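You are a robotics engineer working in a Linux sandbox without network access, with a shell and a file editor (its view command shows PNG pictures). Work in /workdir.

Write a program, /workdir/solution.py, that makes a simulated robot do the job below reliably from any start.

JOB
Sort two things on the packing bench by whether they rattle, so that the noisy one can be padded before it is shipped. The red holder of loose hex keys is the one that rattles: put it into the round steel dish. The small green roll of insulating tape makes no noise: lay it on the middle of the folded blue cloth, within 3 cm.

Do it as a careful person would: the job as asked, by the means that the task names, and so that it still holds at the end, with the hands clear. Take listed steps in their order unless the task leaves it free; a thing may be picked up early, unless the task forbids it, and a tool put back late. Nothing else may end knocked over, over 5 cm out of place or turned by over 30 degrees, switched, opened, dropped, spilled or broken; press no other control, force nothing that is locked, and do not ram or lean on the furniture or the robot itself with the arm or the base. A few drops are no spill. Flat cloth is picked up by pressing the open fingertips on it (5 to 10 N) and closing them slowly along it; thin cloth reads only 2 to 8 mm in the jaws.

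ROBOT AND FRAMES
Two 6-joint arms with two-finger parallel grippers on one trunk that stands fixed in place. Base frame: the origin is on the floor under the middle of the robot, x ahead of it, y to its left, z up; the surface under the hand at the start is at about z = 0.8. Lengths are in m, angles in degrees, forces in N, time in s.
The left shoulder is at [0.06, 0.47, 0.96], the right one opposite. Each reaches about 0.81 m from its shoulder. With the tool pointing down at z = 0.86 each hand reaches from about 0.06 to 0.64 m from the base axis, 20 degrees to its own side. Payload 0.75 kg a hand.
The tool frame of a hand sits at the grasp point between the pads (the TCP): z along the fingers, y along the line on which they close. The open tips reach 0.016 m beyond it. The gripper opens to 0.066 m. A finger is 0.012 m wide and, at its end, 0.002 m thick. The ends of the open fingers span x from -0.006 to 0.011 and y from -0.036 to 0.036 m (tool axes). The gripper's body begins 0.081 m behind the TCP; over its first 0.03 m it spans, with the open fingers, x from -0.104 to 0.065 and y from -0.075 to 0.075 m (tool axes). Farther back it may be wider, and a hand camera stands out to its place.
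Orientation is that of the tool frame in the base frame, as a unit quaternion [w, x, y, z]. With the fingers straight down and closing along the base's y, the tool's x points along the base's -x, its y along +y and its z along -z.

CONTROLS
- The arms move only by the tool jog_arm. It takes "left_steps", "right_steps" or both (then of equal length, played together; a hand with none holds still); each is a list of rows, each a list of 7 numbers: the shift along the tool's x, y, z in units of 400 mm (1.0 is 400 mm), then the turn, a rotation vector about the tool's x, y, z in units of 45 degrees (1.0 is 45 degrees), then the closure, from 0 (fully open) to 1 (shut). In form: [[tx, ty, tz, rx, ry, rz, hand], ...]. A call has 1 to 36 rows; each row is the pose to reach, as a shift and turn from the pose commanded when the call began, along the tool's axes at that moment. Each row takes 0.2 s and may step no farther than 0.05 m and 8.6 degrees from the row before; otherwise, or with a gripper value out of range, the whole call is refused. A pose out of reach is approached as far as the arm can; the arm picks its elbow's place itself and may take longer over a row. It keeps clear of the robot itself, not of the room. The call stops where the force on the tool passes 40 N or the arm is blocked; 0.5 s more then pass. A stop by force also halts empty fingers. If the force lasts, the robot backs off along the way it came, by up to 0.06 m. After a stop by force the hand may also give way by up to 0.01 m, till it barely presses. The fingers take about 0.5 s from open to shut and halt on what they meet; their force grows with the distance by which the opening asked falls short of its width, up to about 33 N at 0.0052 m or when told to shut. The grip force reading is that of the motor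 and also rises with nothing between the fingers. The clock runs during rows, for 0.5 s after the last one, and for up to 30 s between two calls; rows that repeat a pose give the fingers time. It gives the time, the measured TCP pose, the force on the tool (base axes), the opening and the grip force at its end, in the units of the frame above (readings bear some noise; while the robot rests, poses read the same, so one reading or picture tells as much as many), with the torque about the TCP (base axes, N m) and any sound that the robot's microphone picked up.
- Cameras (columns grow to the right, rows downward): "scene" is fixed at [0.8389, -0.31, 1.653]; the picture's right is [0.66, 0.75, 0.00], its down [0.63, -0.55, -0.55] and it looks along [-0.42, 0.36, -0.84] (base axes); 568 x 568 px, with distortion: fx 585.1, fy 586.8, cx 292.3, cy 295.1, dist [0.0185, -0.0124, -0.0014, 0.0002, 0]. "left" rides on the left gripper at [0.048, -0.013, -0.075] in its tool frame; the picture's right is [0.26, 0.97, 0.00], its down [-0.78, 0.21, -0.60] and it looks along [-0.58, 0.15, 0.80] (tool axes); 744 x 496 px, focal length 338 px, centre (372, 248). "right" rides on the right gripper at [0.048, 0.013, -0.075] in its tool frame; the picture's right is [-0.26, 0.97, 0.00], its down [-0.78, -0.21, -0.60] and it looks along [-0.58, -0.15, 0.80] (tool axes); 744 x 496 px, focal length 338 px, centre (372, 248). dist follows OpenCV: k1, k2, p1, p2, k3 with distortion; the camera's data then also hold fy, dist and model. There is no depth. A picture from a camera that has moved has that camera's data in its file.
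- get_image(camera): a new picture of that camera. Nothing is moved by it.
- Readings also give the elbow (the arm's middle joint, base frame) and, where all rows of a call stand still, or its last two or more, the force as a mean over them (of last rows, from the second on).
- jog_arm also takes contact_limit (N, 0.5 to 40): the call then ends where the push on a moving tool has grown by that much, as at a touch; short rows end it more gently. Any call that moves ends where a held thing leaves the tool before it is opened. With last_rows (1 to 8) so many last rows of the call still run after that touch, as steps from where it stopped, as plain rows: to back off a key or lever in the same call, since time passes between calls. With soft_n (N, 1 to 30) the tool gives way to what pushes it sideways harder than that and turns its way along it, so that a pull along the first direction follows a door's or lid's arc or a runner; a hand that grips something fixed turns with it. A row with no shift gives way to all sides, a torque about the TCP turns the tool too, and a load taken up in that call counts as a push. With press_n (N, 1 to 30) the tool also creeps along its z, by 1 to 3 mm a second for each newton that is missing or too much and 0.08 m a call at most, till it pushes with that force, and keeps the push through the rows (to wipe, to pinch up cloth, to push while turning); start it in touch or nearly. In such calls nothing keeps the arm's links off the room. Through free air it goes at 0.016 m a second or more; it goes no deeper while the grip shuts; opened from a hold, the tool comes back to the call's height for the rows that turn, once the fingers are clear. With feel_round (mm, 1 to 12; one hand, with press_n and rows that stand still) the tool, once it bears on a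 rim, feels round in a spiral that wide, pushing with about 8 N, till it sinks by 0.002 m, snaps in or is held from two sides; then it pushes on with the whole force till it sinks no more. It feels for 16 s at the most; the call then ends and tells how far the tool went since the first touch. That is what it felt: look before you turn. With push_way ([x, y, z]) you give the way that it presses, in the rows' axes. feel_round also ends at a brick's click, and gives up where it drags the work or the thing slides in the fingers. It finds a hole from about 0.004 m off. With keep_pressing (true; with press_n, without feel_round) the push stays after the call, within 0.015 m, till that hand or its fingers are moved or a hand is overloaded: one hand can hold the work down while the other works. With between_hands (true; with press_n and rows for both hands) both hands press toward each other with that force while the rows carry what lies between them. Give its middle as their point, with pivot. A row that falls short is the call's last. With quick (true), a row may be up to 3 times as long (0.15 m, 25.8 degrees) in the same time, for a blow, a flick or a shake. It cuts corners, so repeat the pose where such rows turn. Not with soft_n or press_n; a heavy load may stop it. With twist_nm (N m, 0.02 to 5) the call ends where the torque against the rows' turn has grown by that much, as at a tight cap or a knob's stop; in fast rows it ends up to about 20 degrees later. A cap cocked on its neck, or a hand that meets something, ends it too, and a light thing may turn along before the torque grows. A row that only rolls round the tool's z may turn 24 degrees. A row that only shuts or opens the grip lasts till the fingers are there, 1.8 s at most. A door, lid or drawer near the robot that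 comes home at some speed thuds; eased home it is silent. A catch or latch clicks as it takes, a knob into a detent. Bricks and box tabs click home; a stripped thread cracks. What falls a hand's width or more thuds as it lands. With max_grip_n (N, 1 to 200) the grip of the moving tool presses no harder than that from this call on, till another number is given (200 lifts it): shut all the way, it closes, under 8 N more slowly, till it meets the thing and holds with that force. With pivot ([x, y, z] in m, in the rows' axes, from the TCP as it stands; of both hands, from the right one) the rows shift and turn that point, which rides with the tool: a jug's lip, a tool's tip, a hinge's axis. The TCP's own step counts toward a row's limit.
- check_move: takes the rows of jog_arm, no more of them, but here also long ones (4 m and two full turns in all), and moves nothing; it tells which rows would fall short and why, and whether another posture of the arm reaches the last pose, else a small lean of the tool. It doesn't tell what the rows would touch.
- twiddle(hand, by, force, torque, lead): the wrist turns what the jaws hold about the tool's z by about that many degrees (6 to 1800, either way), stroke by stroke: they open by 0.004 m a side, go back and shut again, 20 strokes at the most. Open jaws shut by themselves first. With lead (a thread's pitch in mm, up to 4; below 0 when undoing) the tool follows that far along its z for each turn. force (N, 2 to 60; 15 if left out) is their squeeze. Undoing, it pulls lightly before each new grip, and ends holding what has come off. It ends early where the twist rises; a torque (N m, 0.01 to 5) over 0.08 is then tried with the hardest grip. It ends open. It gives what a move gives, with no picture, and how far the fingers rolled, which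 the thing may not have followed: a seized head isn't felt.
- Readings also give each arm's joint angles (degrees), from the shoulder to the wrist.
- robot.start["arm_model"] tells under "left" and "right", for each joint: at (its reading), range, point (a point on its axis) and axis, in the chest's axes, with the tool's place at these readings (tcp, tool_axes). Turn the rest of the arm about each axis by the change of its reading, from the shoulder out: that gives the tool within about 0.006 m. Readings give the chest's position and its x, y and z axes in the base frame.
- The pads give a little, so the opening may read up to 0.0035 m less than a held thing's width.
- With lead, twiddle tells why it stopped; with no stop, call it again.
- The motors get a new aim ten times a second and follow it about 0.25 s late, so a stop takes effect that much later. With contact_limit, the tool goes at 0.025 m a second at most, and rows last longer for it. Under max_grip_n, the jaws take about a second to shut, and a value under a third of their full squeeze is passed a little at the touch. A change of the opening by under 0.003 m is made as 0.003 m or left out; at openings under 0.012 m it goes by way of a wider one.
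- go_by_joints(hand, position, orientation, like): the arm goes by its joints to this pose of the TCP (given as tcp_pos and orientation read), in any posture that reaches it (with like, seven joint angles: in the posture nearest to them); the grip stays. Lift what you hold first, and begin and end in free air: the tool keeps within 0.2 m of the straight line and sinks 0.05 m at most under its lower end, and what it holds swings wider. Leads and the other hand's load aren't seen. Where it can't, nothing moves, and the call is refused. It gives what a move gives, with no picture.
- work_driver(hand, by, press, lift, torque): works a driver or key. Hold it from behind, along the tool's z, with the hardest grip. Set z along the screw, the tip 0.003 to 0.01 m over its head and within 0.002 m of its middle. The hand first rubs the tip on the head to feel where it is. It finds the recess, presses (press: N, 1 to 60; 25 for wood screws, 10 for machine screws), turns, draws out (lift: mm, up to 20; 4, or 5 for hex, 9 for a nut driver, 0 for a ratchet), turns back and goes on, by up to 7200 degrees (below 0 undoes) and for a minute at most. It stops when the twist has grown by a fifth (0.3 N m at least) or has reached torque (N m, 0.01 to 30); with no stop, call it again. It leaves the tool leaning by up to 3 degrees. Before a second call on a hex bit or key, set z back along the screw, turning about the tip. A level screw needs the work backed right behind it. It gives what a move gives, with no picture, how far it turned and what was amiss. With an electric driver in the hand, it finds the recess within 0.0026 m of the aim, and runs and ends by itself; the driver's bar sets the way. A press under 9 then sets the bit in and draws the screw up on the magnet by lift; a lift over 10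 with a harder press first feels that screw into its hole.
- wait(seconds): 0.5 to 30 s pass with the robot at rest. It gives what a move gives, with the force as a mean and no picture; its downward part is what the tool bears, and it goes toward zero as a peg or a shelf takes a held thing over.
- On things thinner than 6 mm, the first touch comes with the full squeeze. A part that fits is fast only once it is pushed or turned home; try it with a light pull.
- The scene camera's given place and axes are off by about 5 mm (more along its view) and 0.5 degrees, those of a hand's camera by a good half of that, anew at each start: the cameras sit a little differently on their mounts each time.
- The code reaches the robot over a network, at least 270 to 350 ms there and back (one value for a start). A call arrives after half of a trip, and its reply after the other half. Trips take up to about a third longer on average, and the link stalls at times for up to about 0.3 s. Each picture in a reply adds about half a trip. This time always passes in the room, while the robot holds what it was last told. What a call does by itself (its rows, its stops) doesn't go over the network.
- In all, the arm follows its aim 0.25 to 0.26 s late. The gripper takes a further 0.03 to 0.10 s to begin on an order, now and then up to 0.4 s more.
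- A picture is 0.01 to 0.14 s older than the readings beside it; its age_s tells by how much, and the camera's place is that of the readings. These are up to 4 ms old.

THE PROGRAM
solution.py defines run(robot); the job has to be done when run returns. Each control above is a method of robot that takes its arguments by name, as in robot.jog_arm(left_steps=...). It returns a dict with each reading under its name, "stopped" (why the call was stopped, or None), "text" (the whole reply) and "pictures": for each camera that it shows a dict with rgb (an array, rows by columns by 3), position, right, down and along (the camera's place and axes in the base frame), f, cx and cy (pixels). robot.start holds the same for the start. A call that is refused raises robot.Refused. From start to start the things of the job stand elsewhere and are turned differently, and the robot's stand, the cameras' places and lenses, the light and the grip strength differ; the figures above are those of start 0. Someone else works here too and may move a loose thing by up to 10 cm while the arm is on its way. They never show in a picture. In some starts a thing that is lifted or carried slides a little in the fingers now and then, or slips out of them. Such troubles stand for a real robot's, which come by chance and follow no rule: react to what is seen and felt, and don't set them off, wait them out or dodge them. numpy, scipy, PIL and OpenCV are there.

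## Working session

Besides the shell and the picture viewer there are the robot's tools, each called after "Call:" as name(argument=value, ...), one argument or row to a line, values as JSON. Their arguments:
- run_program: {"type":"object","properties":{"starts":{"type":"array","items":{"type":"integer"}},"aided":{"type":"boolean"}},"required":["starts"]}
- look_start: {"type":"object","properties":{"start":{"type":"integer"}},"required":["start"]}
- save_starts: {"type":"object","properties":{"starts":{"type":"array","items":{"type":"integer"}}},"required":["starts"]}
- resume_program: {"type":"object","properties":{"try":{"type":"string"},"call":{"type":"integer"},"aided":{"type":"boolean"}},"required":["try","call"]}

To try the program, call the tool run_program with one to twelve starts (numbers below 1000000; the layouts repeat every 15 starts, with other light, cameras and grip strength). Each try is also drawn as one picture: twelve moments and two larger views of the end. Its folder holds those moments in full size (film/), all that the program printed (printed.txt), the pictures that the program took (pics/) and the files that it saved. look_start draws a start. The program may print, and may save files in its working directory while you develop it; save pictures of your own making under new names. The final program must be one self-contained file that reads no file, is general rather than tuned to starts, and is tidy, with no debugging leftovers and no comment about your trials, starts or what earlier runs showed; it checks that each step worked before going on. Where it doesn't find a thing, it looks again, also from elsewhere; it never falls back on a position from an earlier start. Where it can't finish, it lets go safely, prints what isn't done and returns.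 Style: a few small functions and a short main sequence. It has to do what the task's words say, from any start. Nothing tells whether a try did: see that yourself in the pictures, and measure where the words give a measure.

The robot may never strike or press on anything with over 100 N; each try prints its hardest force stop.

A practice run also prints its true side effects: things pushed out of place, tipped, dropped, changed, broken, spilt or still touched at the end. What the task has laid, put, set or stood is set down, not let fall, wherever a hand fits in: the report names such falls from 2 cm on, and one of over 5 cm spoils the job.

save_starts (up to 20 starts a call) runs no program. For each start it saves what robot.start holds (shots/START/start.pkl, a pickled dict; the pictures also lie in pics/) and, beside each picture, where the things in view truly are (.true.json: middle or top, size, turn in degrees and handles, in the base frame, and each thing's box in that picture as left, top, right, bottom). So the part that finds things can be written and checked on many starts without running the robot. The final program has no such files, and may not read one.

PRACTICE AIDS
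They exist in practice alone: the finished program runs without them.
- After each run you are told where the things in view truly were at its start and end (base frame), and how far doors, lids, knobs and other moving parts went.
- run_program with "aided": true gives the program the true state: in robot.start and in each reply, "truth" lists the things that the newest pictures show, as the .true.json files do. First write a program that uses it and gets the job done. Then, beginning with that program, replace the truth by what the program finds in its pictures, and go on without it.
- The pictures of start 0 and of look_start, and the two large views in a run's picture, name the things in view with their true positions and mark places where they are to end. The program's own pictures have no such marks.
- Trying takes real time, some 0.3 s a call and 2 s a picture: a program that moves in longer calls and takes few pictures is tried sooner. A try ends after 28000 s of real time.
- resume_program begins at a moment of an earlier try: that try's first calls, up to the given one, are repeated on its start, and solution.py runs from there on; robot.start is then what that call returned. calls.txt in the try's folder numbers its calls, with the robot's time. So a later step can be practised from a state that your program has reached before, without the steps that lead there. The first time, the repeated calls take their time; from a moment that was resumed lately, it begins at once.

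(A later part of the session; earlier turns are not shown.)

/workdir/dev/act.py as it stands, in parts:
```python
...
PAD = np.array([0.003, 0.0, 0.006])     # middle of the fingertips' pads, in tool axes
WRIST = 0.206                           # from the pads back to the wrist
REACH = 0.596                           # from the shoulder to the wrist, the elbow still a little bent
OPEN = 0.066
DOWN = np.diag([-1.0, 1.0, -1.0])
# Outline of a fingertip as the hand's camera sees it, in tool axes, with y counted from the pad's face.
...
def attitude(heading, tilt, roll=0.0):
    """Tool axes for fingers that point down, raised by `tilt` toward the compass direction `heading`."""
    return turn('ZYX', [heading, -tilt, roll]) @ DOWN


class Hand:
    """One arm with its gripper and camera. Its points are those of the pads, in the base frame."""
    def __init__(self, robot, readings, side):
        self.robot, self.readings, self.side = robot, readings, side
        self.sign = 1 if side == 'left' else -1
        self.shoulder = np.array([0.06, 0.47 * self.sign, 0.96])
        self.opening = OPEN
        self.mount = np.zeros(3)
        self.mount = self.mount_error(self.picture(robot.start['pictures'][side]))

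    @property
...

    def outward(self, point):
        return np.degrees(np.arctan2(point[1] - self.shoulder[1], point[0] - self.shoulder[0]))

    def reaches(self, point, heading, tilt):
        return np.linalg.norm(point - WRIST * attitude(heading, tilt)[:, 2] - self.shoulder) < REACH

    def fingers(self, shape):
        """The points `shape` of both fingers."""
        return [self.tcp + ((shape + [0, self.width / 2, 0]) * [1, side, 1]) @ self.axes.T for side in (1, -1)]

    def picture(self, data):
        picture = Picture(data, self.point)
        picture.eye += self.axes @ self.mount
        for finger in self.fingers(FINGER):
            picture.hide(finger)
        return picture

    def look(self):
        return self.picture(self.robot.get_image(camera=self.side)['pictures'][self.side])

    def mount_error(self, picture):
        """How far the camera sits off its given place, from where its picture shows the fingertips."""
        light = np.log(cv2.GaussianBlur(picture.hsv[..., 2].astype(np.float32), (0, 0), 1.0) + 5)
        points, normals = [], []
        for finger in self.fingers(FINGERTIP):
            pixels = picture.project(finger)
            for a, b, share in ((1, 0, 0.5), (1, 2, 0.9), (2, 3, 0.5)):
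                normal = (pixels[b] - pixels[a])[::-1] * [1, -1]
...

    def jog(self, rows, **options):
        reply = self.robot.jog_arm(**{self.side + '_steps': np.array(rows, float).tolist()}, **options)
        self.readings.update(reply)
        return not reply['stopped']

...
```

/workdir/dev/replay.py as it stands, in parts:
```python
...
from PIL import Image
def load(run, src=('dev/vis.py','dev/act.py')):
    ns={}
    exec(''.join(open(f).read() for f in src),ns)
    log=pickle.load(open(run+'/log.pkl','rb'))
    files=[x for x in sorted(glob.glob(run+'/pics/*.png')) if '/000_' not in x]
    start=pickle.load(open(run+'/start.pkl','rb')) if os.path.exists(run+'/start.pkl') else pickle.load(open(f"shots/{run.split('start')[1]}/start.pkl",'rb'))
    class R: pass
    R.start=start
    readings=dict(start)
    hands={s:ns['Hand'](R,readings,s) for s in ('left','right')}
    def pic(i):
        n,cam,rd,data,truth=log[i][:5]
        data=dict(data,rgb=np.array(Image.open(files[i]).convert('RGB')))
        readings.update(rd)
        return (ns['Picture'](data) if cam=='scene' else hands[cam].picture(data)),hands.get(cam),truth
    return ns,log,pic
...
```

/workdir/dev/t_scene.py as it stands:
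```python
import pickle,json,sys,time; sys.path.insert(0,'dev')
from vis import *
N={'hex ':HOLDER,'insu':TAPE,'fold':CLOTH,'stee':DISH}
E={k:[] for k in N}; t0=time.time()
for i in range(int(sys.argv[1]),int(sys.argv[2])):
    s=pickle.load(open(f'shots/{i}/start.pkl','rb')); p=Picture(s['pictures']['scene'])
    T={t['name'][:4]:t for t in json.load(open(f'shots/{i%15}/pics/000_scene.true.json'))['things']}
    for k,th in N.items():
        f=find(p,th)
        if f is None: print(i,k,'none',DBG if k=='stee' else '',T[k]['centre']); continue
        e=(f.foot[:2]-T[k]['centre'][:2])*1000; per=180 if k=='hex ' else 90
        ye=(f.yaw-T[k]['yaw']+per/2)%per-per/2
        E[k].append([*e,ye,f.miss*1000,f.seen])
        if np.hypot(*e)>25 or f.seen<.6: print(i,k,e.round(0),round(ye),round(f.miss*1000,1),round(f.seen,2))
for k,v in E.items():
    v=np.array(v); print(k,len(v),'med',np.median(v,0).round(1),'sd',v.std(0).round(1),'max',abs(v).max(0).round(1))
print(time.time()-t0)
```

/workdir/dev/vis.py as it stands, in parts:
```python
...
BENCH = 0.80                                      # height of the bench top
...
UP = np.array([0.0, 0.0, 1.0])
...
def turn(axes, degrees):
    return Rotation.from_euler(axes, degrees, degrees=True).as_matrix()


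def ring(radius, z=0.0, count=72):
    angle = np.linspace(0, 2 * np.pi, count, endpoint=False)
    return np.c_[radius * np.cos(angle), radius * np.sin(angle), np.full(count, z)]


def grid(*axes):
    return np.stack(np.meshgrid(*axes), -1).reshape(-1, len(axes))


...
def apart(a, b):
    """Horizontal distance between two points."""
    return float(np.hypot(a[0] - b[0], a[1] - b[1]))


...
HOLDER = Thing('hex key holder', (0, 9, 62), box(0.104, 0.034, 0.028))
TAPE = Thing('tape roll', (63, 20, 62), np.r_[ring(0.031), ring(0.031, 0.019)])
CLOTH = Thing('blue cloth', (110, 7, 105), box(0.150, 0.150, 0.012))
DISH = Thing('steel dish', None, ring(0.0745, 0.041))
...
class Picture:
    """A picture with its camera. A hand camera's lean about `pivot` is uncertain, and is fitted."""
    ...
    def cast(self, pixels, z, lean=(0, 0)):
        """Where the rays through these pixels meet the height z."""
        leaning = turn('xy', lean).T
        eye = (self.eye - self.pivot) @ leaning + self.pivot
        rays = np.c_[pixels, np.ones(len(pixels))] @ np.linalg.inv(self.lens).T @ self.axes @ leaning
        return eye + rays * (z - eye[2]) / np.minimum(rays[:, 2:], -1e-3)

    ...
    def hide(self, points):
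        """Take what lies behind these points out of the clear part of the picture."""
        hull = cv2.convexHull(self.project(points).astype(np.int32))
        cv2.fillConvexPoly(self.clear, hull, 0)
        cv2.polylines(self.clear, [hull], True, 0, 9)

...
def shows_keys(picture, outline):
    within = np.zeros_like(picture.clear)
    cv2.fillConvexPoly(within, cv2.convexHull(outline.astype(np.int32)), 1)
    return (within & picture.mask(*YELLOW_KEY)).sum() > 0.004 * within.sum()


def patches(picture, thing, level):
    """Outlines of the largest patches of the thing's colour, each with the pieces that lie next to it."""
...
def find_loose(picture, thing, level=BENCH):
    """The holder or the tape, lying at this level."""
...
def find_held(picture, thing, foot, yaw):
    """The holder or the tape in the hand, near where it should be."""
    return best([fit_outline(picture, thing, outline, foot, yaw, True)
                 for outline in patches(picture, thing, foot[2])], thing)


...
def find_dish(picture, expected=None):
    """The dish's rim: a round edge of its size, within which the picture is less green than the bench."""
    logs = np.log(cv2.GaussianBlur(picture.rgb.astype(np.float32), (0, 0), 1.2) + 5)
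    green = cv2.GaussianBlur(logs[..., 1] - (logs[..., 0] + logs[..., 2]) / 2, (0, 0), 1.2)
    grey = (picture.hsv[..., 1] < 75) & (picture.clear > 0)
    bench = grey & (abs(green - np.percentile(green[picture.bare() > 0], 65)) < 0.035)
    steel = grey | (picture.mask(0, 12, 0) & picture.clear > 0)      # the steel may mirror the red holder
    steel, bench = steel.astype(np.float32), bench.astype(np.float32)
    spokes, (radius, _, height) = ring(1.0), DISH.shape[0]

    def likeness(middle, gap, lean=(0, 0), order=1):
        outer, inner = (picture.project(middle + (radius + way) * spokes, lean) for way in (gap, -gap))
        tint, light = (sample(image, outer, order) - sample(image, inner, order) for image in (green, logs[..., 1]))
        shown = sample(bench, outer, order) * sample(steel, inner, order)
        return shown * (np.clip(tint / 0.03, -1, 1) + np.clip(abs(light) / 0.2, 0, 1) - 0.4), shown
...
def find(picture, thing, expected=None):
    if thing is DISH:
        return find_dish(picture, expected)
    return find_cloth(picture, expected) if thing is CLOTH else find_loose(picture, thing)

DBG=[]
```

View /tmp/m.png

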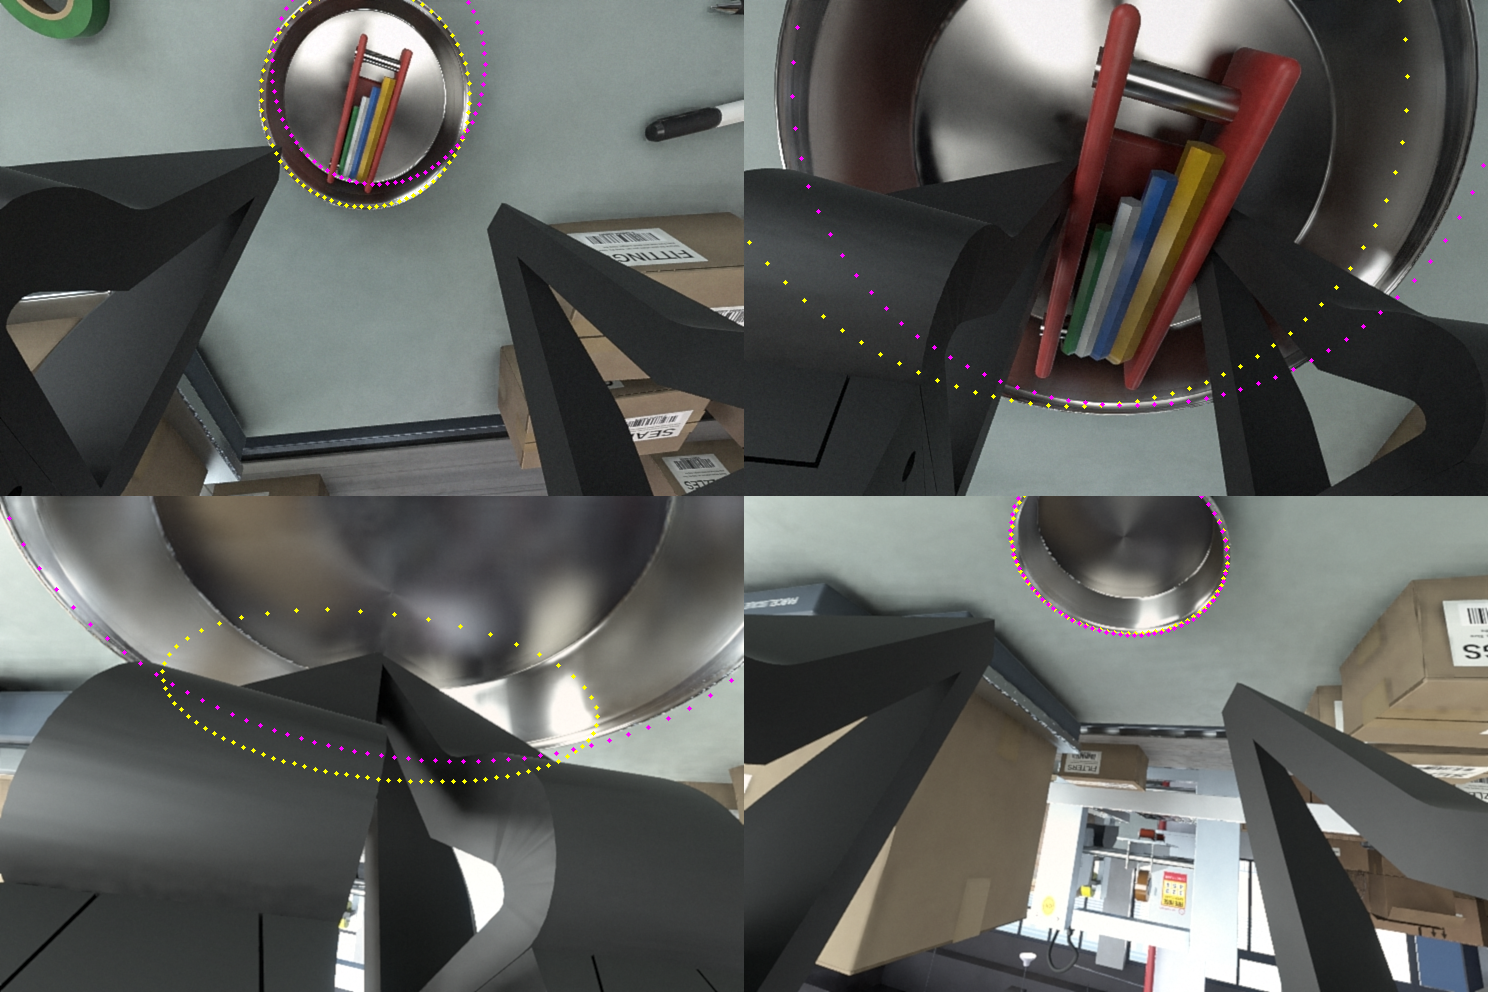

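```bash
cd /workdir; cp dev/act.py dev/act_old.py; python - <<'E'
s=open('dev/act.py').read()
s=s.replace('''REACH = 0.596                           # from the shoulder to the wrist, the elbow still a little bent
OPEN = 0.066
''','''HEEL = np.array([0.065, 0.0, -0.087])   # from the pads to the corner of the gripper that dips when it tilts
ARM = 0.606                             # upper arm and forearm together; they are about equally long
OPEN = 0.066
TILTS = np.arange(0, 43, 3.0)
''')
a=s.index('    def outward(');b=s.index('    def fingers(')
s=s[:a]+'''    def outward(self, point):
        return np.degrees(np.arctan2(point[1] - self.shoulder[1], point[0] - self.shoulder[0]))

    def strain(self, point, angles):
        """0 for an easy pose; 1 with the arm stretched, the wrist straight or the heel at the robot's stand."""
        axes = attitude(*angles)
        wrist, heel = point - WRIST * axes[:, 2], point + axes @ HEEL
        span = np.linalg.norm(wrist - self.shoulder)
        droop = np.degrees(np.arccos(min(span / ARM, 1)) - np.arcsin((wrist - self.shoulder)[2] / span))
        under, aside, _ = axes[:, 2] @ attitude(self.outward(wrist), 90 - droop)
        crook = max(under, abs(aside) + min(under, 0))
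        return max(0, (span - 0.555) / 0.04, (0.35 - crook) / 0.2, min(0.23 - heel[0], 0.875 - heel[2]) / 0.025)

    def easiest(self, foot, grip, tilt_cost, headings=None, rolls=(0,)):
        """The best angles for holding a thing at `foot` and lifting it from there; None if it is out of reach."""
        if headings is None:
            headings = self.outward(foot) + np.array([0, -15, 15, -30, 30, -45, 45])
        choices = []
        for angles in grid(headings, TILTS, rolls):
            point = foot + turn('z', angles[0]) @ grip
            strain = max(self.strain(point + lift * UP, angles) for lift in (0, 0.07))
            if strain < 1:
                turning = ((angles[0] - headings[0]) / 30) ** 2 + (angles[2] / 5) ** 2
                choices.append((10 * strain ** 2 + tilt_cost(angles[1]) + turning, angles))
        return min(choices, key=lambda choice: choice[0], default=(0, None))[1]

'''+s[b:]
a=s.index('    def jog(')
s=s[:a]+'''    def jog(self, rows):
        reply = self.robot.jog_arm(**{self.side + '_steps': np.array(rows, float).tolist()})
        self.readings.update(reply)
        return not reply['stopped']

    def move(self, point, angles=None, step=0.03):
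        """Go along a straight line; without angles the hand keeps its attitude. False if it was stopped."""
        start, start_angles, tcp, axes = self.point, self.angles, self.tcp, self.axes
        swing = np.zeros(3) if angles is None else angles - start_angles
        count = int(min(max(np.linalg.norm(point - start) / step, np.linalg.norm(swing) / 6) + 1, 35))
        rows = []
        for part in np.r_[np.arange(1, count + 1) / count, 1]:
            turned = attitude(*(start_angles + part * swing))
            shift = axes.T @ (start + part * (point - start) - turned @ PAD - tcp)
            spin = Rotation.from_matrix(axes.T @ turned).as_rotvec(degrees=True)
            rows.append([*shift / 0.4, *spin / 45, 1 - self.opening / OPEN])
        return self.jog(rows)

    def settle(self, point, angles=None, within=0.003):
        """Move, and make up for what the joints' friction has held back. False if it didn't get there."""
        for _ in range(4):
            if not self.move(point, angles):
                return False
            if np.linalg.norm(point - self.point) < within:
                break
        return np.linalg.norm(point - self.point) < within + 0.01

    def sink(self, point):
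        """Go down toward a point in ever shorter steps. At a touch, take the push off again and stay."""
        free_push, held_back = 16.0, 0.0
        for _ in range(30):
            start = self.point
            depth = start[2] - point[2]
            step = min(depth, np.clip(depth / 3, 0.004, 0.012))
            if depth < 0.0015 or not self.move(start + (point - start) * step / depth, step=0.006):
                return
            short, push = step - (start[2] - self.point[2]), self.readings[self.side + '_ft_force'][2]
            free_push, held_back = (push, 0.0) if short < 0.3 * step else (free_push, held_back + short)
            if push > free_push + 4:
                self.move(self.point + min(held_back, 0.008) * UP)
                return

    def set_jaws(self, opening):
        openings = np.r_[np.linspace(self.width, opening, 4)[1:], opening, opening].clip(0, OPEN)
        self.opening = openings[-1]
        self.jog([[0] * 6 + [1 - value / OPEN] for value in openings])

    def rise(self, height):
        if self.point[2] < height - 0.01:
            self.settle(np.r_[self.point[:2], height], within=0.01)

    def park(self):
        spot = np.array([0.29, 0.40 * self.sign, BENCH + 0.24])
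        if np.linalg.norm(spot - self.point) > 0.04:
            self.rise(BENCH + 0.09)
            self.settle(spot, [self.outward(spot), 0, 0], within=0.04)
'''
open('dev/act.py','w').write(s)
E
cat > dev/job.py <<'E'


# ---------------------------------------------------------------- the job

# grip: from the thing's foot to the pads, along and across the heading; jaws: opening to take it;
# widths: range of openings that mean it is held; floor: height of the goal's top over the bench
Job = namedtuple('Job', 'thing goal side grip jaws widths floor')
JOBS = (Job(HOLDER, DISH, 'left', np.array([-0.010, 0, 0.016]), 0.060, (0.022, 0.042), 0.014),
        Job(TAPE, CLOTH, 'right', np.array([0, 0.023, 0.014]), 0.037, (0.008, 0.021), 0.020))
CARRY = BENCH + 0.065       # height of a carried thing's underside: just clear of the dish's rim
ATTEMPTS = 6


def scene_picture(robot):
    return Picture(robot.get_image(camera='scene')['pictures']['scene'])


def views(robot, hands):
    """Pictures of the bench: from the scene camera with the hands out of the way, then from the hands."""
    for hand in hands:
        hand.park()
    yield scene_picture(robot)
    for hand in hands:
        hand.set_jaws(OPEN)
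        for reach, bearing in ((0.28, 65), (0.48, 60), (0.48, 30), (0.28, 30)):
            heading = -hand.sign * bearing
            hand.settle(hand.shoulder + turn('z', heading) @ [reach, 0, 0.05], [heading, 0, 0], within=0.03)
            yield hand.look()
        hand.park()


def find_thing(picture, job, goal):
    """The job's thing, on its goal or else on the bench."""
    seen = goal and find_loose(picture, job.thing, BENCH + job.floor)
    return seen if seen and apart(seen.foot, goal.foot) < 0.07 else find_loose(picture, job.thing)


def is_placed(picture, job, goal):
    if job.goal is CLOTH:
        seen = find_thing(picture, job, goal)
        return seen is not None and apart(seen.foot, goal.foot) < 0.02
    rim = goal.foot + DISH.shape[0, 2] * UP
    return any(max(apart(point, rim) for point in picture.cast(outline, rim[2], goal.slope)) < 0.083
               for outline in patches(picture, HOLDER, BENCH + job.floor) if shows_keys(picture, outline))


def survey(robot, hands, job):
    """Whether the thing lies on its goal, and the sightings of both."""
    seen = goal = None
    for picture in views(robot, hands):
        shown = find(picture, job.goal)
        if shown and is_placed(picture, job, shown):
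            return True, None, None
        goal = goal or shown
        seen = seen or find_thing(picture, job, goal)
        if seen and goal:
            break
    return False, seen, goal


def along(yaw, heading):
    """The one of the two directions of the line `yaw` that is nearer to the heading."""
    return heading + (yaw - heading + 90) % 180 - 90


def choose_grip(hand, job, seen, goal):
    """Angles for taking the thing. They tilt as far as the goal will need, so that it is set down level."""
    at_goal = hand.easiest(goal.foot, job.grip, lambda tilt: (tilt / 25) ** 2)
    needed = 0 if at_goal is None else at_goal[1]
    headings, rolls = ([along(seen.yaw, hand.outward(seen.foot))], (0, -12, 12)) if job.thing is HOLDER else (None, (0,))
    return hand.easiest(seen.foot, job.grip, lambda tilt: (tilt / 25) ** 2 + (max(needed - tilt, 0) / 6) ** 2,
                        headings, rolls)


def line_up(hand, job, seen, goal):
    """Bring the jaws close over the thing by the hand's camera. Gives its last sighting, or None if it is lost."""
    shift = np.inf
    for _ in range(10):
        if shift > 0.03:
            hand.rise(BENCH + 0.09)
            angles = choose_grip(hand, job, seen, goal)
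            if angles is None:
                return None
        near = shift < 0.015
        standoff = [0, 0, -0.037 / np.cos(np.radians(angles[1]))] if near else [0.02, 0, -0.11]
        point = seen.foot + turn('z', angles[0]) @ job.grip + attitude(*angles) @ standoff
        if not hand.settle(point, angles, within=0.002 if near else 0.01):
            return None
        last, seen = seen, find_thing(hand.look(), job, goal)
        if seen is None:
            return None
        shift = apart(seen.foot, last.foot)
        skew = along(seen.yaw, angles[0]) - angles[0] if job.thing is HOLDER else 0
        angles[0] += skew
        if near and shift < 0.003 and abs(skew) < 4:
            return seen
    return None


def holds(hand, job):
    return job.widths[0] < hand.width < job.widths[1]


def pick(hand, job, seen, goal):
    """Take the thing and lift it. Gives its last sighting on the bench, or None if the hand is empty."""
    hand.set_jaws(job.jaws)
    seen = line_up(hand, job, seen, goal)
    if seen is None:
        return None
    point = seen.foot + turn('z', hand.angles[0]) @ job.grip
    hand.sink(point)
    if np.linalg.norm(hand.point - point) < 0.008:
        hand.set_jaws(0)
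        if holds(hand, job):
            hand.take(job.thing, seen.foot, hand.angles[0])
            hand.rise(CARRY + job.grip[2])
    if hand.opening == 0 and holds(hand, job):
        return seen
    hand.load = None
    hand.set_jaws(job.jaws)
    return None


def look_past_load(hand, job):
    """A picture with the held thing masked out. It also tells anew how the thing sits in the fingers."""
    picture = hand.look()
    foot = hand.point + hand.axes @ hand.load.mean(0) - job.thing.shape.mean(0)
    held = find_held(picture, job.thing, foot, hand.angles[0])
    if held and np.linalg.norm(held.foot - foot) < 0.04:
        hand.take(job.thing, held.foot, held.yaw, held.slope)
    picture.hide(hand.point + hand.load @ hand.axes.T)
    return picture


def carry(hand, job, spot, angles, back=0.0, within=0.003):
    """Carry the held thing over a spot, or `back` short of it. False if it is lost or the hand is stopped."""
    point = hand.holding_at(np.r_[spot[:2], CARRY], angles) - turn('z', angles[0]) @ [back, 0, 0]
    return hand.settle(point, angles, within) and holds(hand, job)


def set_down(hand, job, spot):
    """Lower the held thing till it touches, and let go if that is at the spot's height."""
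    point = hand.holding_at(spot, hand.angles)
    hand.sink(point - 0.012 * UP)
    rests = holds(hand, job) and hand.point[2] < point[2] + 0.015
    if rests:
        hand.set_jaws(hand.width + 0.016)
        hand.load = None
    hand.rise(CARRY + job.grip[2] + 0.01)
    return rests


def place(robot, hand, job, goal):
    """Bring the held thing over its goal by the hand's camera and set it down there."""
    tilt, trusted = hand.angles[1], False
    for _ in range(4):
        angles = hand.easiest(goal.foot, job.grip, lambda other: ((other - tilt) / 5) ** 2)
        if angles is None or not holds(hand, job):
            return
        aim, over = goal, False
        for back in (0.09, 0, 0, 0):
            if apart(goal.foot, aim.foot) > 0.04 or not carry(hand, job, goal.foot, angles, back, 0.003 + back / 10):
                break
            shown = find(look_past_load(hand, job), job.goal, goal)
            goal = shown or goal
            if not back and apart(hand.holding_at(goal.foot, angles), hand.point) < 0.005:
                over = bool(shown) or trusted
                break
        if over and set_down(hand, job, goal.foot + job.floor * UP):
            return
        if holds(hand, job) and apart(goal.foot, aim.foot) <= 0.04 and carry(hand, job, goal.foot, angles, 0.16, 0.02):
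            shown = find(scene_picture(robot), job.goal) or find(look_past_load(hand, job), job.goal, goal)
            trusted = bool(shown) and apart(shown.foot, goal.foot) < 0.03
            goal = goal if trusted or not shown else shown


def put_back(hand, job, spot, angles):
    """Let go of a thing that could not be placed: on the bench, where it was taken."""
    for _ in range(3):
        if holds(hand, job) and carry(hand, job, spot, angles) and set_down(hand, job, spot):
            return


def do_job(robot, hands, job):
    hand = hands[job.side]
    for attempt in range(ATTEMPTS + 1):
        done, seen, goal = survey(robot, sorted(hands.values(), key=lambda other: other is not hand), job)
        if done or not (seen and goal) or attempt == ATTEMPTS:
            return done
        seen = pick(hand, job, seen, goal)
        if seen:
            angles = hand.angles * [1, 1, 0]
            place(robot, hand, job, goal)
            if hand.load is not None:
                put_back(hand, job, seen.foot, angles)
                hand.load = None


def run(robot):
    readings = dict(robot.start)
    hands = {side: Hand(robot, readings, side) for side in ('left', 'right')}
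    for job in JOBS:
        done = do_job(robot, hands, job)
        print(job.thing.name, 'done' if done else 'NOT done')
    for hand in hands.values():
        hand.park()
E
python - <<'E'
s=open('/workdir/dev/act.py').read()
s=s.replace('''        self.opening = OPEN
        self.mount = np.zeros(3)
''','''        self.opening = OPEN
        self.load = None        # points round the held thing, in tool axes from the pads
        self.mount = np.zeros(3)
''')
s=s.replace('''    def fingers(''','''    def take(self, thing, foot, yaw, slope=(0, 0)):
        """Note how a thing that lies like this sits in the hand."""
        self.load = (thing.shape @ turn('ZXY', [yaw, *slope]).T + foot - self.point) @ self.axes

    def holding_at(self, spot, angles):
        """Where the pads are when the held thing's middle is over the spot and its underside at that height."""
        load = self.load @ attitude(*angles).T
        return spot - np.r_[load.mean(0)[:2], load[:, 2].min()]

    def fingers(''')
open('/workdir/dev/act.py','w').write(s)
E
cat > dev/dbg.py <<'E'


# ---- development instrumentation
import pickle, traceback, time as _time
np.set_printoptions(suppress=True, linewidth=200)
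LOG = []
_OUT = open('trace.txt', 'w')
_print = print
def print(*a):
    _print(*a); _print(*a, file=_OUT)
def tr(*a):
    _print(*a, file=_OUT)
def fmt(s):
    return None if s is None else (np.round(s.foot * 1000).astype(int).tolist(), round(float(s.yaw)), np.round(s.slope, 1).tolist(), round(float(s.miss) * 1000, 1), round(float(s.seen), 2))
_move, _jaws, _run = Hand.move, Hand.set_jaws, run
def move(self, point, angles=None, **k):
    d = np.linalg.norm(point - self.point)
    ok = _move(self, point, angles, **k); r = self.readings
    tr(f"{r['time_s']:.0f} {self.side[0]} d{d*1000:.0f} at", np.round(self.point * 1000).astype(int), 'err', np.round((self.point - point) * 1000).astype(int), np.round(self.angles).astype(int), 'q', np.round(r[self.side + '_joint angles']).astype(int)[[3, 4, 5, 6]], 'F', np.round(r[self.side + '_ft_force']).astype(int), f'w{self.width*1000:.1f}', r['stopped'] or '')
    if r['stopped']: EV.append('STOP:' + r['stopped'][:32])
    if abs(r[self.side + '_joint angles'][4]) > 140: EV.append('FLIP')
    return ok
def jaws(self, *a, **k):
    _jaws(self, *a, **k); tr('   jaws', np.round(a, 4), self.width, self.readings[self.side + '_gripper_force'], np.round(self.point * 1000), self.readings['stopped'] or '')
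Hand.move, Hand.set_jaws = move, jaws
EV = []
def _wrap(name, form, event=None):
    f = globals()[name]
    def g(*a, **k):
        r = f(*a, **k); tr('    ', name, form(r, a))
        if event: EV.append(event(r, a))
        return r
    globals()[name] = g
_wrap('find_thing', lambda r, a: fmt(r))
_wrap('find_held', lambda r, a: (fmt(r), 'exp', np.round(a[2] * 1000)))
_wrap('find', lambda r, a: (a[1].name, fmt(r), [float(v) for v in DBG] if a[1] is DISH else ''))
_wrap('is_placed', lambda r, a: r)
_wrap('choose_grip', lambda r, a: r, lambda r, a: 'grip' + ('None' if r is None else '%d' % r[1]))
_wrap('survey', lambda r, a: r[0], lambda r, a: 'S+' if r[0] else 'S' if r[1] and r[2] else 'S?')
_wrap('line_up', lambda r, a: fmt(r), lambda r, a: 'lined' if r else 'LOST')
_wrap('pick', lambda r, a: bool(r), lambda r, a: 'picked' if r else 'NOPICK')
_wrap('set_down', lambda r, a: r, lambda r, a: 'down' if r else 'NODOWN')
_wrap('put_back', lambda r, a: r, lambda r, a: 'PUTBACK')
class Spy:
    def __init__(self, robot): self.r = robot; self.start = robot.start; self.last = robot.start; self.n = 0; self.Refused = robot.Refused
    def __getattr__(self, name):
        def call(**k):
            r = getattr(self.r, name)(**k); self.n += 1
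            if name == 'get_image':
                LOG.append((self.n, k['camera'], {a: b for a, b in self.last.items() if a not in ('pictures', 'text')}, {a: b for a, b in r['pictures'][k['camera']].items() if a != 'rgb'}, r.get('truth')))
                tr('  pic', len(LOG) - 1, k['camera'], 'call', self.n, ' '.join(f"{t['name'][:4]}{t['centre']}{t.get('yaw')}" for t in r.get('truth') or [] if t['name'][:4] in ('hex ', 'insu', 'stee', 'fold')))
            elif 'time_s' in r:
                self.last = r
                extra = [l for l in r['text'].split('\n') if not l.startswith(('time_s', 'left', 'right', 'chest', 'stops so'))]
                if extra: tr('   TEXT', extra)
            return r
        return call
def run(robot):
    spy = Spy(robot)
    try:
        _run(spy)
    finally:
        print(' '.join(EV), '| pics', len(LOG), 'calls', spy.n, 't', spy.last['time_s'])
        pickle.dump(LOG, open('log.pkl', 'wb')); pickle.dump(dict(robot.start), open('start.pkl', 'wb')); _OUT.close()
E
cat > dev/build.sh <<'E'
#!/bin/sh
cd /workdir; cat dev/vis.py dev/act.py dev/job.py dev/dbg.py > solution.py; python -m py_compile solution.py
E
chmod +x dev/build.sh; dev/build.sh; python dev/t_scene.py 0 60
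```

```text
5 hex  [0. 4.] 1 0.6 0.52
20 hex  [ 2. 18.] 0 0.8 0.54
20 stee none [np.float32(0.48), np.float32(1.0), np.float32(0.48)] [0.617, 0.161, 0.821]
22 stee none [np.float32(0.4), np.float32(1.0), np.float32(0.4)] [0.607, 0.11, 0.821]
29 stee none [np.float32(0.58), np.float32(0.82), np.float32(0.7)] [0.563, 0.272, 0.821]
40 hex  [-15. -20.] 0 0.8 0.71
40 insu [-12. -23.] -39 0.3 1.0
40 fold [-16. -29.] 1 3.7 1.07
50 hex  [-3.  5.] 0 1.2 0.52
57 fold [ 9. 23.] -1 0.9 1.03
hex  60 med [-1.9  1.5  0.6  1.1  1. ] sd [6.9 6.9 0.8 0.4 0.1] max [20.2 19.9  2.8  2.6  1. ]
insu 60 med [-1.5  0.7 -5.5  0.5  1. ] sd [ 6.8  7.2 25.4  0.6  0.1] max [19.6 22.7 43.4  4.5  1. ]
fold 60 med [-1.6  0.3  0.2  2.5  1. ] sd [7.1 8.3 0.8 0.8 0. ] max [19.7 29.4  2.2  5.9  1.1]
stee 57 med [-0.2  2.  -6.   0.   1. ] sd [ 6.   6.1 27.8  0.   0.1] max [18.3 16.5 43.   0.   1. ]
110.78582000732422
```

```bash
cd /workdir; cat > /tmp/d.py <<'E'
import pickle,sys,json; sys.path.insert(0,'dev')
import vis,vis_old,numpy as np,cv2
ims=[]
for i in (20,22,29):
    s=pickle.load(open(f'shots/{i}/start.pkl','rb'))
    T={t['name'][:4]:t for t in json.load(open(f'shots/{i%15}/pics/000_scene.true.json'))['things']}
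    for m in (vis_old,vis):
        p=m.Picture(s['pictures']['scene']); f=m.find_dish(p); print(i,m.__name__,f and f.foot.round(3),[float(v) for v in m.DBG],T['stee']['centre'])
    ims.append(p.rgb)
cv2.imwrite('/tmp/m.png',np.hstack([cv2.resize(i,(568,568)) for i in ims])[...,::-1])
E
python /tmp/d.py
```

```text
20 vis_old None [0.47999998927116394, 1.0, 0.47999998927116394] [0.617, 0.161, 0.821]
20 vis None [0.47999998927116394, 1.0, 0.47999998927116394] [0.617, 0.161, 0.821]
22 vis_old None [0.4000000059604645, 1.0, 0.4000000059604645] [0.607, 0.11, 0.821]
22 vis None [0.4000000059604645, 1.0, 0.4000000059604645] [0.607, 0.11, 0.821]
29 vis_old None [0.5799999833106995, 0.8199999928474426, 0.699999988079071] [0.563, 0.272, 0.821]
29 vis None [0.5799999833106995, 0.8199999928474426, 0.699999988079071] [0.563, 0.272, 0.821]
```

View /tmp/m.png

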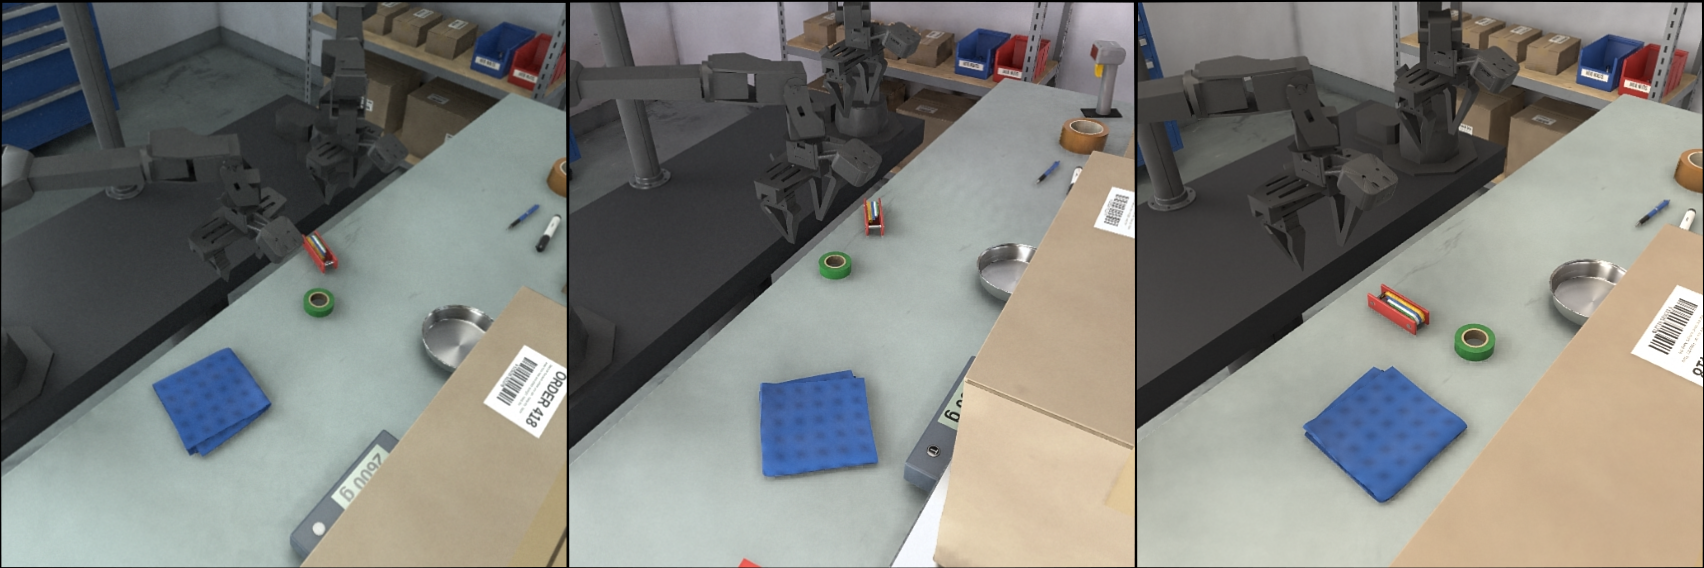

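```bash
cd /workdir; python - <<'E'
s=open('dev/vis.py').read()
s=s.replace('''    green = cv2.GaussianBlur(logs[..., 1] - (logs[..., 0] + logs[..., 2]) / 2, (0, 0), 1.2)
    grey = (picture.hsv[..., 1] < 75) & (picture.clear > 0)
    bench = grey & (abs(green - np.percentile(green[picture.bare() > 0], 65)) < 0.035)
''','''    green, warm = (cv2.GaussianBlur(logs @ np.float32(mix), (0, 0), 1.2) for mix in ((-0.5, 1, -0.5), (1, 0, -1)))
    grey, bare = (picture.hsv[..., 1] < 75) & (picture.clear > 0), picture.bare() > 0
    bench = grey & (abs(green - np.percentile(green[bare], 65)) < 0.035) & (warm < np.percentile(warm[bare], 35) + 0.15)
''')
open('dev/vis.py','w').write(s)
E
cat > dev/t_dish2.py <<'E'
import pickle,json,sys; sys.path.insert(0,'dev')
import vis,numpy as np
from multiprocessing import Pool
def f(i):
    s=pickle.load(open(f'shots/{i}/start.pkl','rb')); p=vis.Picture(s['pictures']['scene'])
    T={t['name'][:4]:t for t in json.load(open(f'shots/{i%15}/pics/000_scene.true.json'))['things']}
    r=vis.find_dish(p); a=[float(v) for v in vis.DBG]
    # the dish painted over: what does the best false candidate score?
    import cv2
    c=np.r_[T['stee']['centre'][:2],0.8]
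    p.hide(np.r_[vis.ring(0.1,0)+c,vis.ring(0.1,0.042)+c]); r2=vis.find_dish(p)
    return i,None if r is None else round(vis.apart(r.foot,c)*1000),np.round(a,2).tolist(),r2 is not None,np.round([float(v) for v in vis.DBG],2).tolist()
with Pool(4) as P: R=P.map(f,range(60))
for r in sorted(R,key=lambda r:r[2][0])[:10]: print(r)
print('false'); 
for r in sorted(R,key=lambda r:-r[4][0])[:8]: print(r)
print(max(r[1] or 0 for r in R))
E
nproc; python dev/t_dish2.py; dev/build.sh
```

```text
2
(22, 4, [0.56, 0.56, 1.0], False, [0.21, 0.35, 0.58])
(20, 9, [0.61, 0.62, 0.98], False, [0.13, 0.86, 0.16])
(29, 11, [0.65, 0.59, 1.1], False, [0.14, 0.61, 0.23])
(49, 5, [0.73, 0.92, 0.79], False, [0.26, 0.89, 0.3])
(48, 2, [0.75, 0.79, 0.95], False, [0.27, 1.0, 0.27])
(58, 7, [0.76, 1.0, 0.76], False, [0.31, 0.57, 0.55])
(26, 8, [0.78, 0.99, 0.79], False, [0.22, 0.78, 0.29])
(47, 5, [0.87, 0.82, 1.06], False, [0.33, 0.57, 0.59])
(11, 4, [0.88, 0.8, 1.1], False, [0.22, 0.21, 1.09])
(12, 15, [0.89, 1.0, 0.89], False, [0.28, 0.4, 0.69])
false
(41, 4, [1.07, 1.0, 1.07], False, [0.48, 0.73, 0.66])
(24, 8, [1.23, 1.0, 1.23], False, [0.43, 0.68, 0.63])
(44, 9, [0.92, 0.67, 1.38], False, [0.42, 0.56, 0.75])
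(46, 13, [1.31, 1.0, 1.31], False, [0.41, 0.71, 0.58])
(52, 4, [0.98, 1.0, 0.98], False, [0.41, 0.83, 0.49])
(56, 14, [1.44, 1.0, 1.44], True, [0.4, 0.48, 0.84])
(2, 1, [1.12, 0.82, 1.36], True, [0.39, 0.51, 0.77])
(37, 13, [1.25, 1.0, 1.25], True, [0.39, 0.4, 0.98])
19
```

Call:
run_program(
  starts=[0,10,7],
  aided=true,
)

```text
start 0: the program ran to its end; ended at 152 s after 100 calls; force stops 0; side effects: none; picture: runs/007_start0/film.png
truly, at the start (base frame, m): hex key set middle [0.375, 0.106, 0.814], turned -51.0 degrees; steel parts dish middle [0.565, 0.213, 0.821], turned -47.0 degrees; insulating tape middle [0.334, -0.113, 0.809], turned 151.0 degrees; folded cleaning cloth middle [0.564, -0.161, 0.81], turned 175.0 degrees
truly, at the end (base frame, m): hex key set middle [0.566, 0.213, 0.828], turned -28.0 degrees; steel parts dish middle [0.565, 0.213, 0.821], turned -47.0 degrees; insulating tape middle [0.56, -0.163, 0.83], turned 133.0 degrees; folded cleaning cloth middle [0.565, -0.164, 0.81], turned 175.0 degrees; pen middle [0.58, 0.55, 0.805], turned -96.0 degrees; shipping label middle [0.59, -0.59, 0.801], turned -85.0 degrees; marker pen middle [0.65, 0.53, 0.809], turned -82.0 degrees
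truly, parts that move: tare key slides from 0 (shut) to 2 (open) mm: -0 at the start, -0 to -0 on the way, -0 at the end
hex key holder done
tape roll done
S grip3 grip15 grip3 lined picked down S+ S grip9 lined picked down S+ | pics 20 calls 100 t 151.8

start 10: the program ran to its end; ended at 277 s after 175 calls; force stops 1, the hardest at 40 N; side effects: dish was pushed out of place; picture: runs/007_start10/film.png
truly, at the start (base frame, m): hex key set middle [0.312, 0.187, 0.814], turned 120.0 degrees; steel parts dish middle [0.737, 0.216, 0.821], turned -174.0 degrees; insulating tape middle [0.529, 0.013, 0.809], turned -169.0 degrees; folded cleaning cloth middle [0.485, -0.174, 0.81], turned 76.0 degrees
truly, at the end (base frame, m): hex key set middle [0.639, 0.26, 0.828], turned 157.0 degrees; steel parts dish middle [0.634, 0.258, 0.821], turned -170.0 degrees; insulating tape middle [0.471, -0.172, 0.83], turned 161.0 degrees; folded cleaning cloth middle [0.48, -0.175, 0.81], turned 77.0 degrees; shipping label middle [0.59, -0.54, 0.801], turned -85.0 degrees
truly, parts that move: tare key slides from 0 (shut) to 2 (open) mm: -0 at the start, -0 to -0 on the way, -0 at the end
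hex key holder done
tape roll done
S grip39 lined picked STOP:stopped in row 2 (left hand): th down PUTBACK S grip15 lined picked down S+ S grip36 lined picked down S+ | pics 36 calls 175 t 276.1

start 7: the program ran to its end; ended at 139 s after 88 calls; force stops 0; side effects: none; picture: runs/007_start7/film.png
truly, at the start (base frame, m): hex key set middle [0.278, 0.157, 0.814], turned -57.0 degrees; steel parts dish middle [0.607, 0.11, 0.821], turned 33.0 degrees; insulating tape middle [0.297, -0.021, 0.809], turned 90.0 degrees; folded cleaning cloth middle [0.467, -0.335, 0.81], turned -140.0 degrees; tare key middle [0.645, -0.325, 0.85], slid to -0.0 (shut 0.0, open 0.002)
truly, at the end (base frame, m): hex key set middle [0.609, 0.105, 0.828], turned -35.0 degrees; steel parts dish middle [0.607, 0.11, 0.821], turned 33.0 degrees; insulating tape middle [0.451, -0.332, 0.83], turned 43.0 degrees; folded cleaning cloth middle [0.459, -0.336, 0.81], turned -140.0 degrees; shipping label middle [0.54, -0.59, 0.801], turned -85.0 degrees; tare key middle [0.645, -0.325, 0.85], slid to -0.0 (shut 0.0, open 0.002)
truly, parts that move: tare key slides from 0 (shut) to 2 (open) mm: -0 at the start, -0 to -0 on the way, -0 at the end
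hex key holder done
tape roll done
S grip21 lined picked down S+ S grip0 lined picked down S+ | pics 16 calls 88 t 138.5
```

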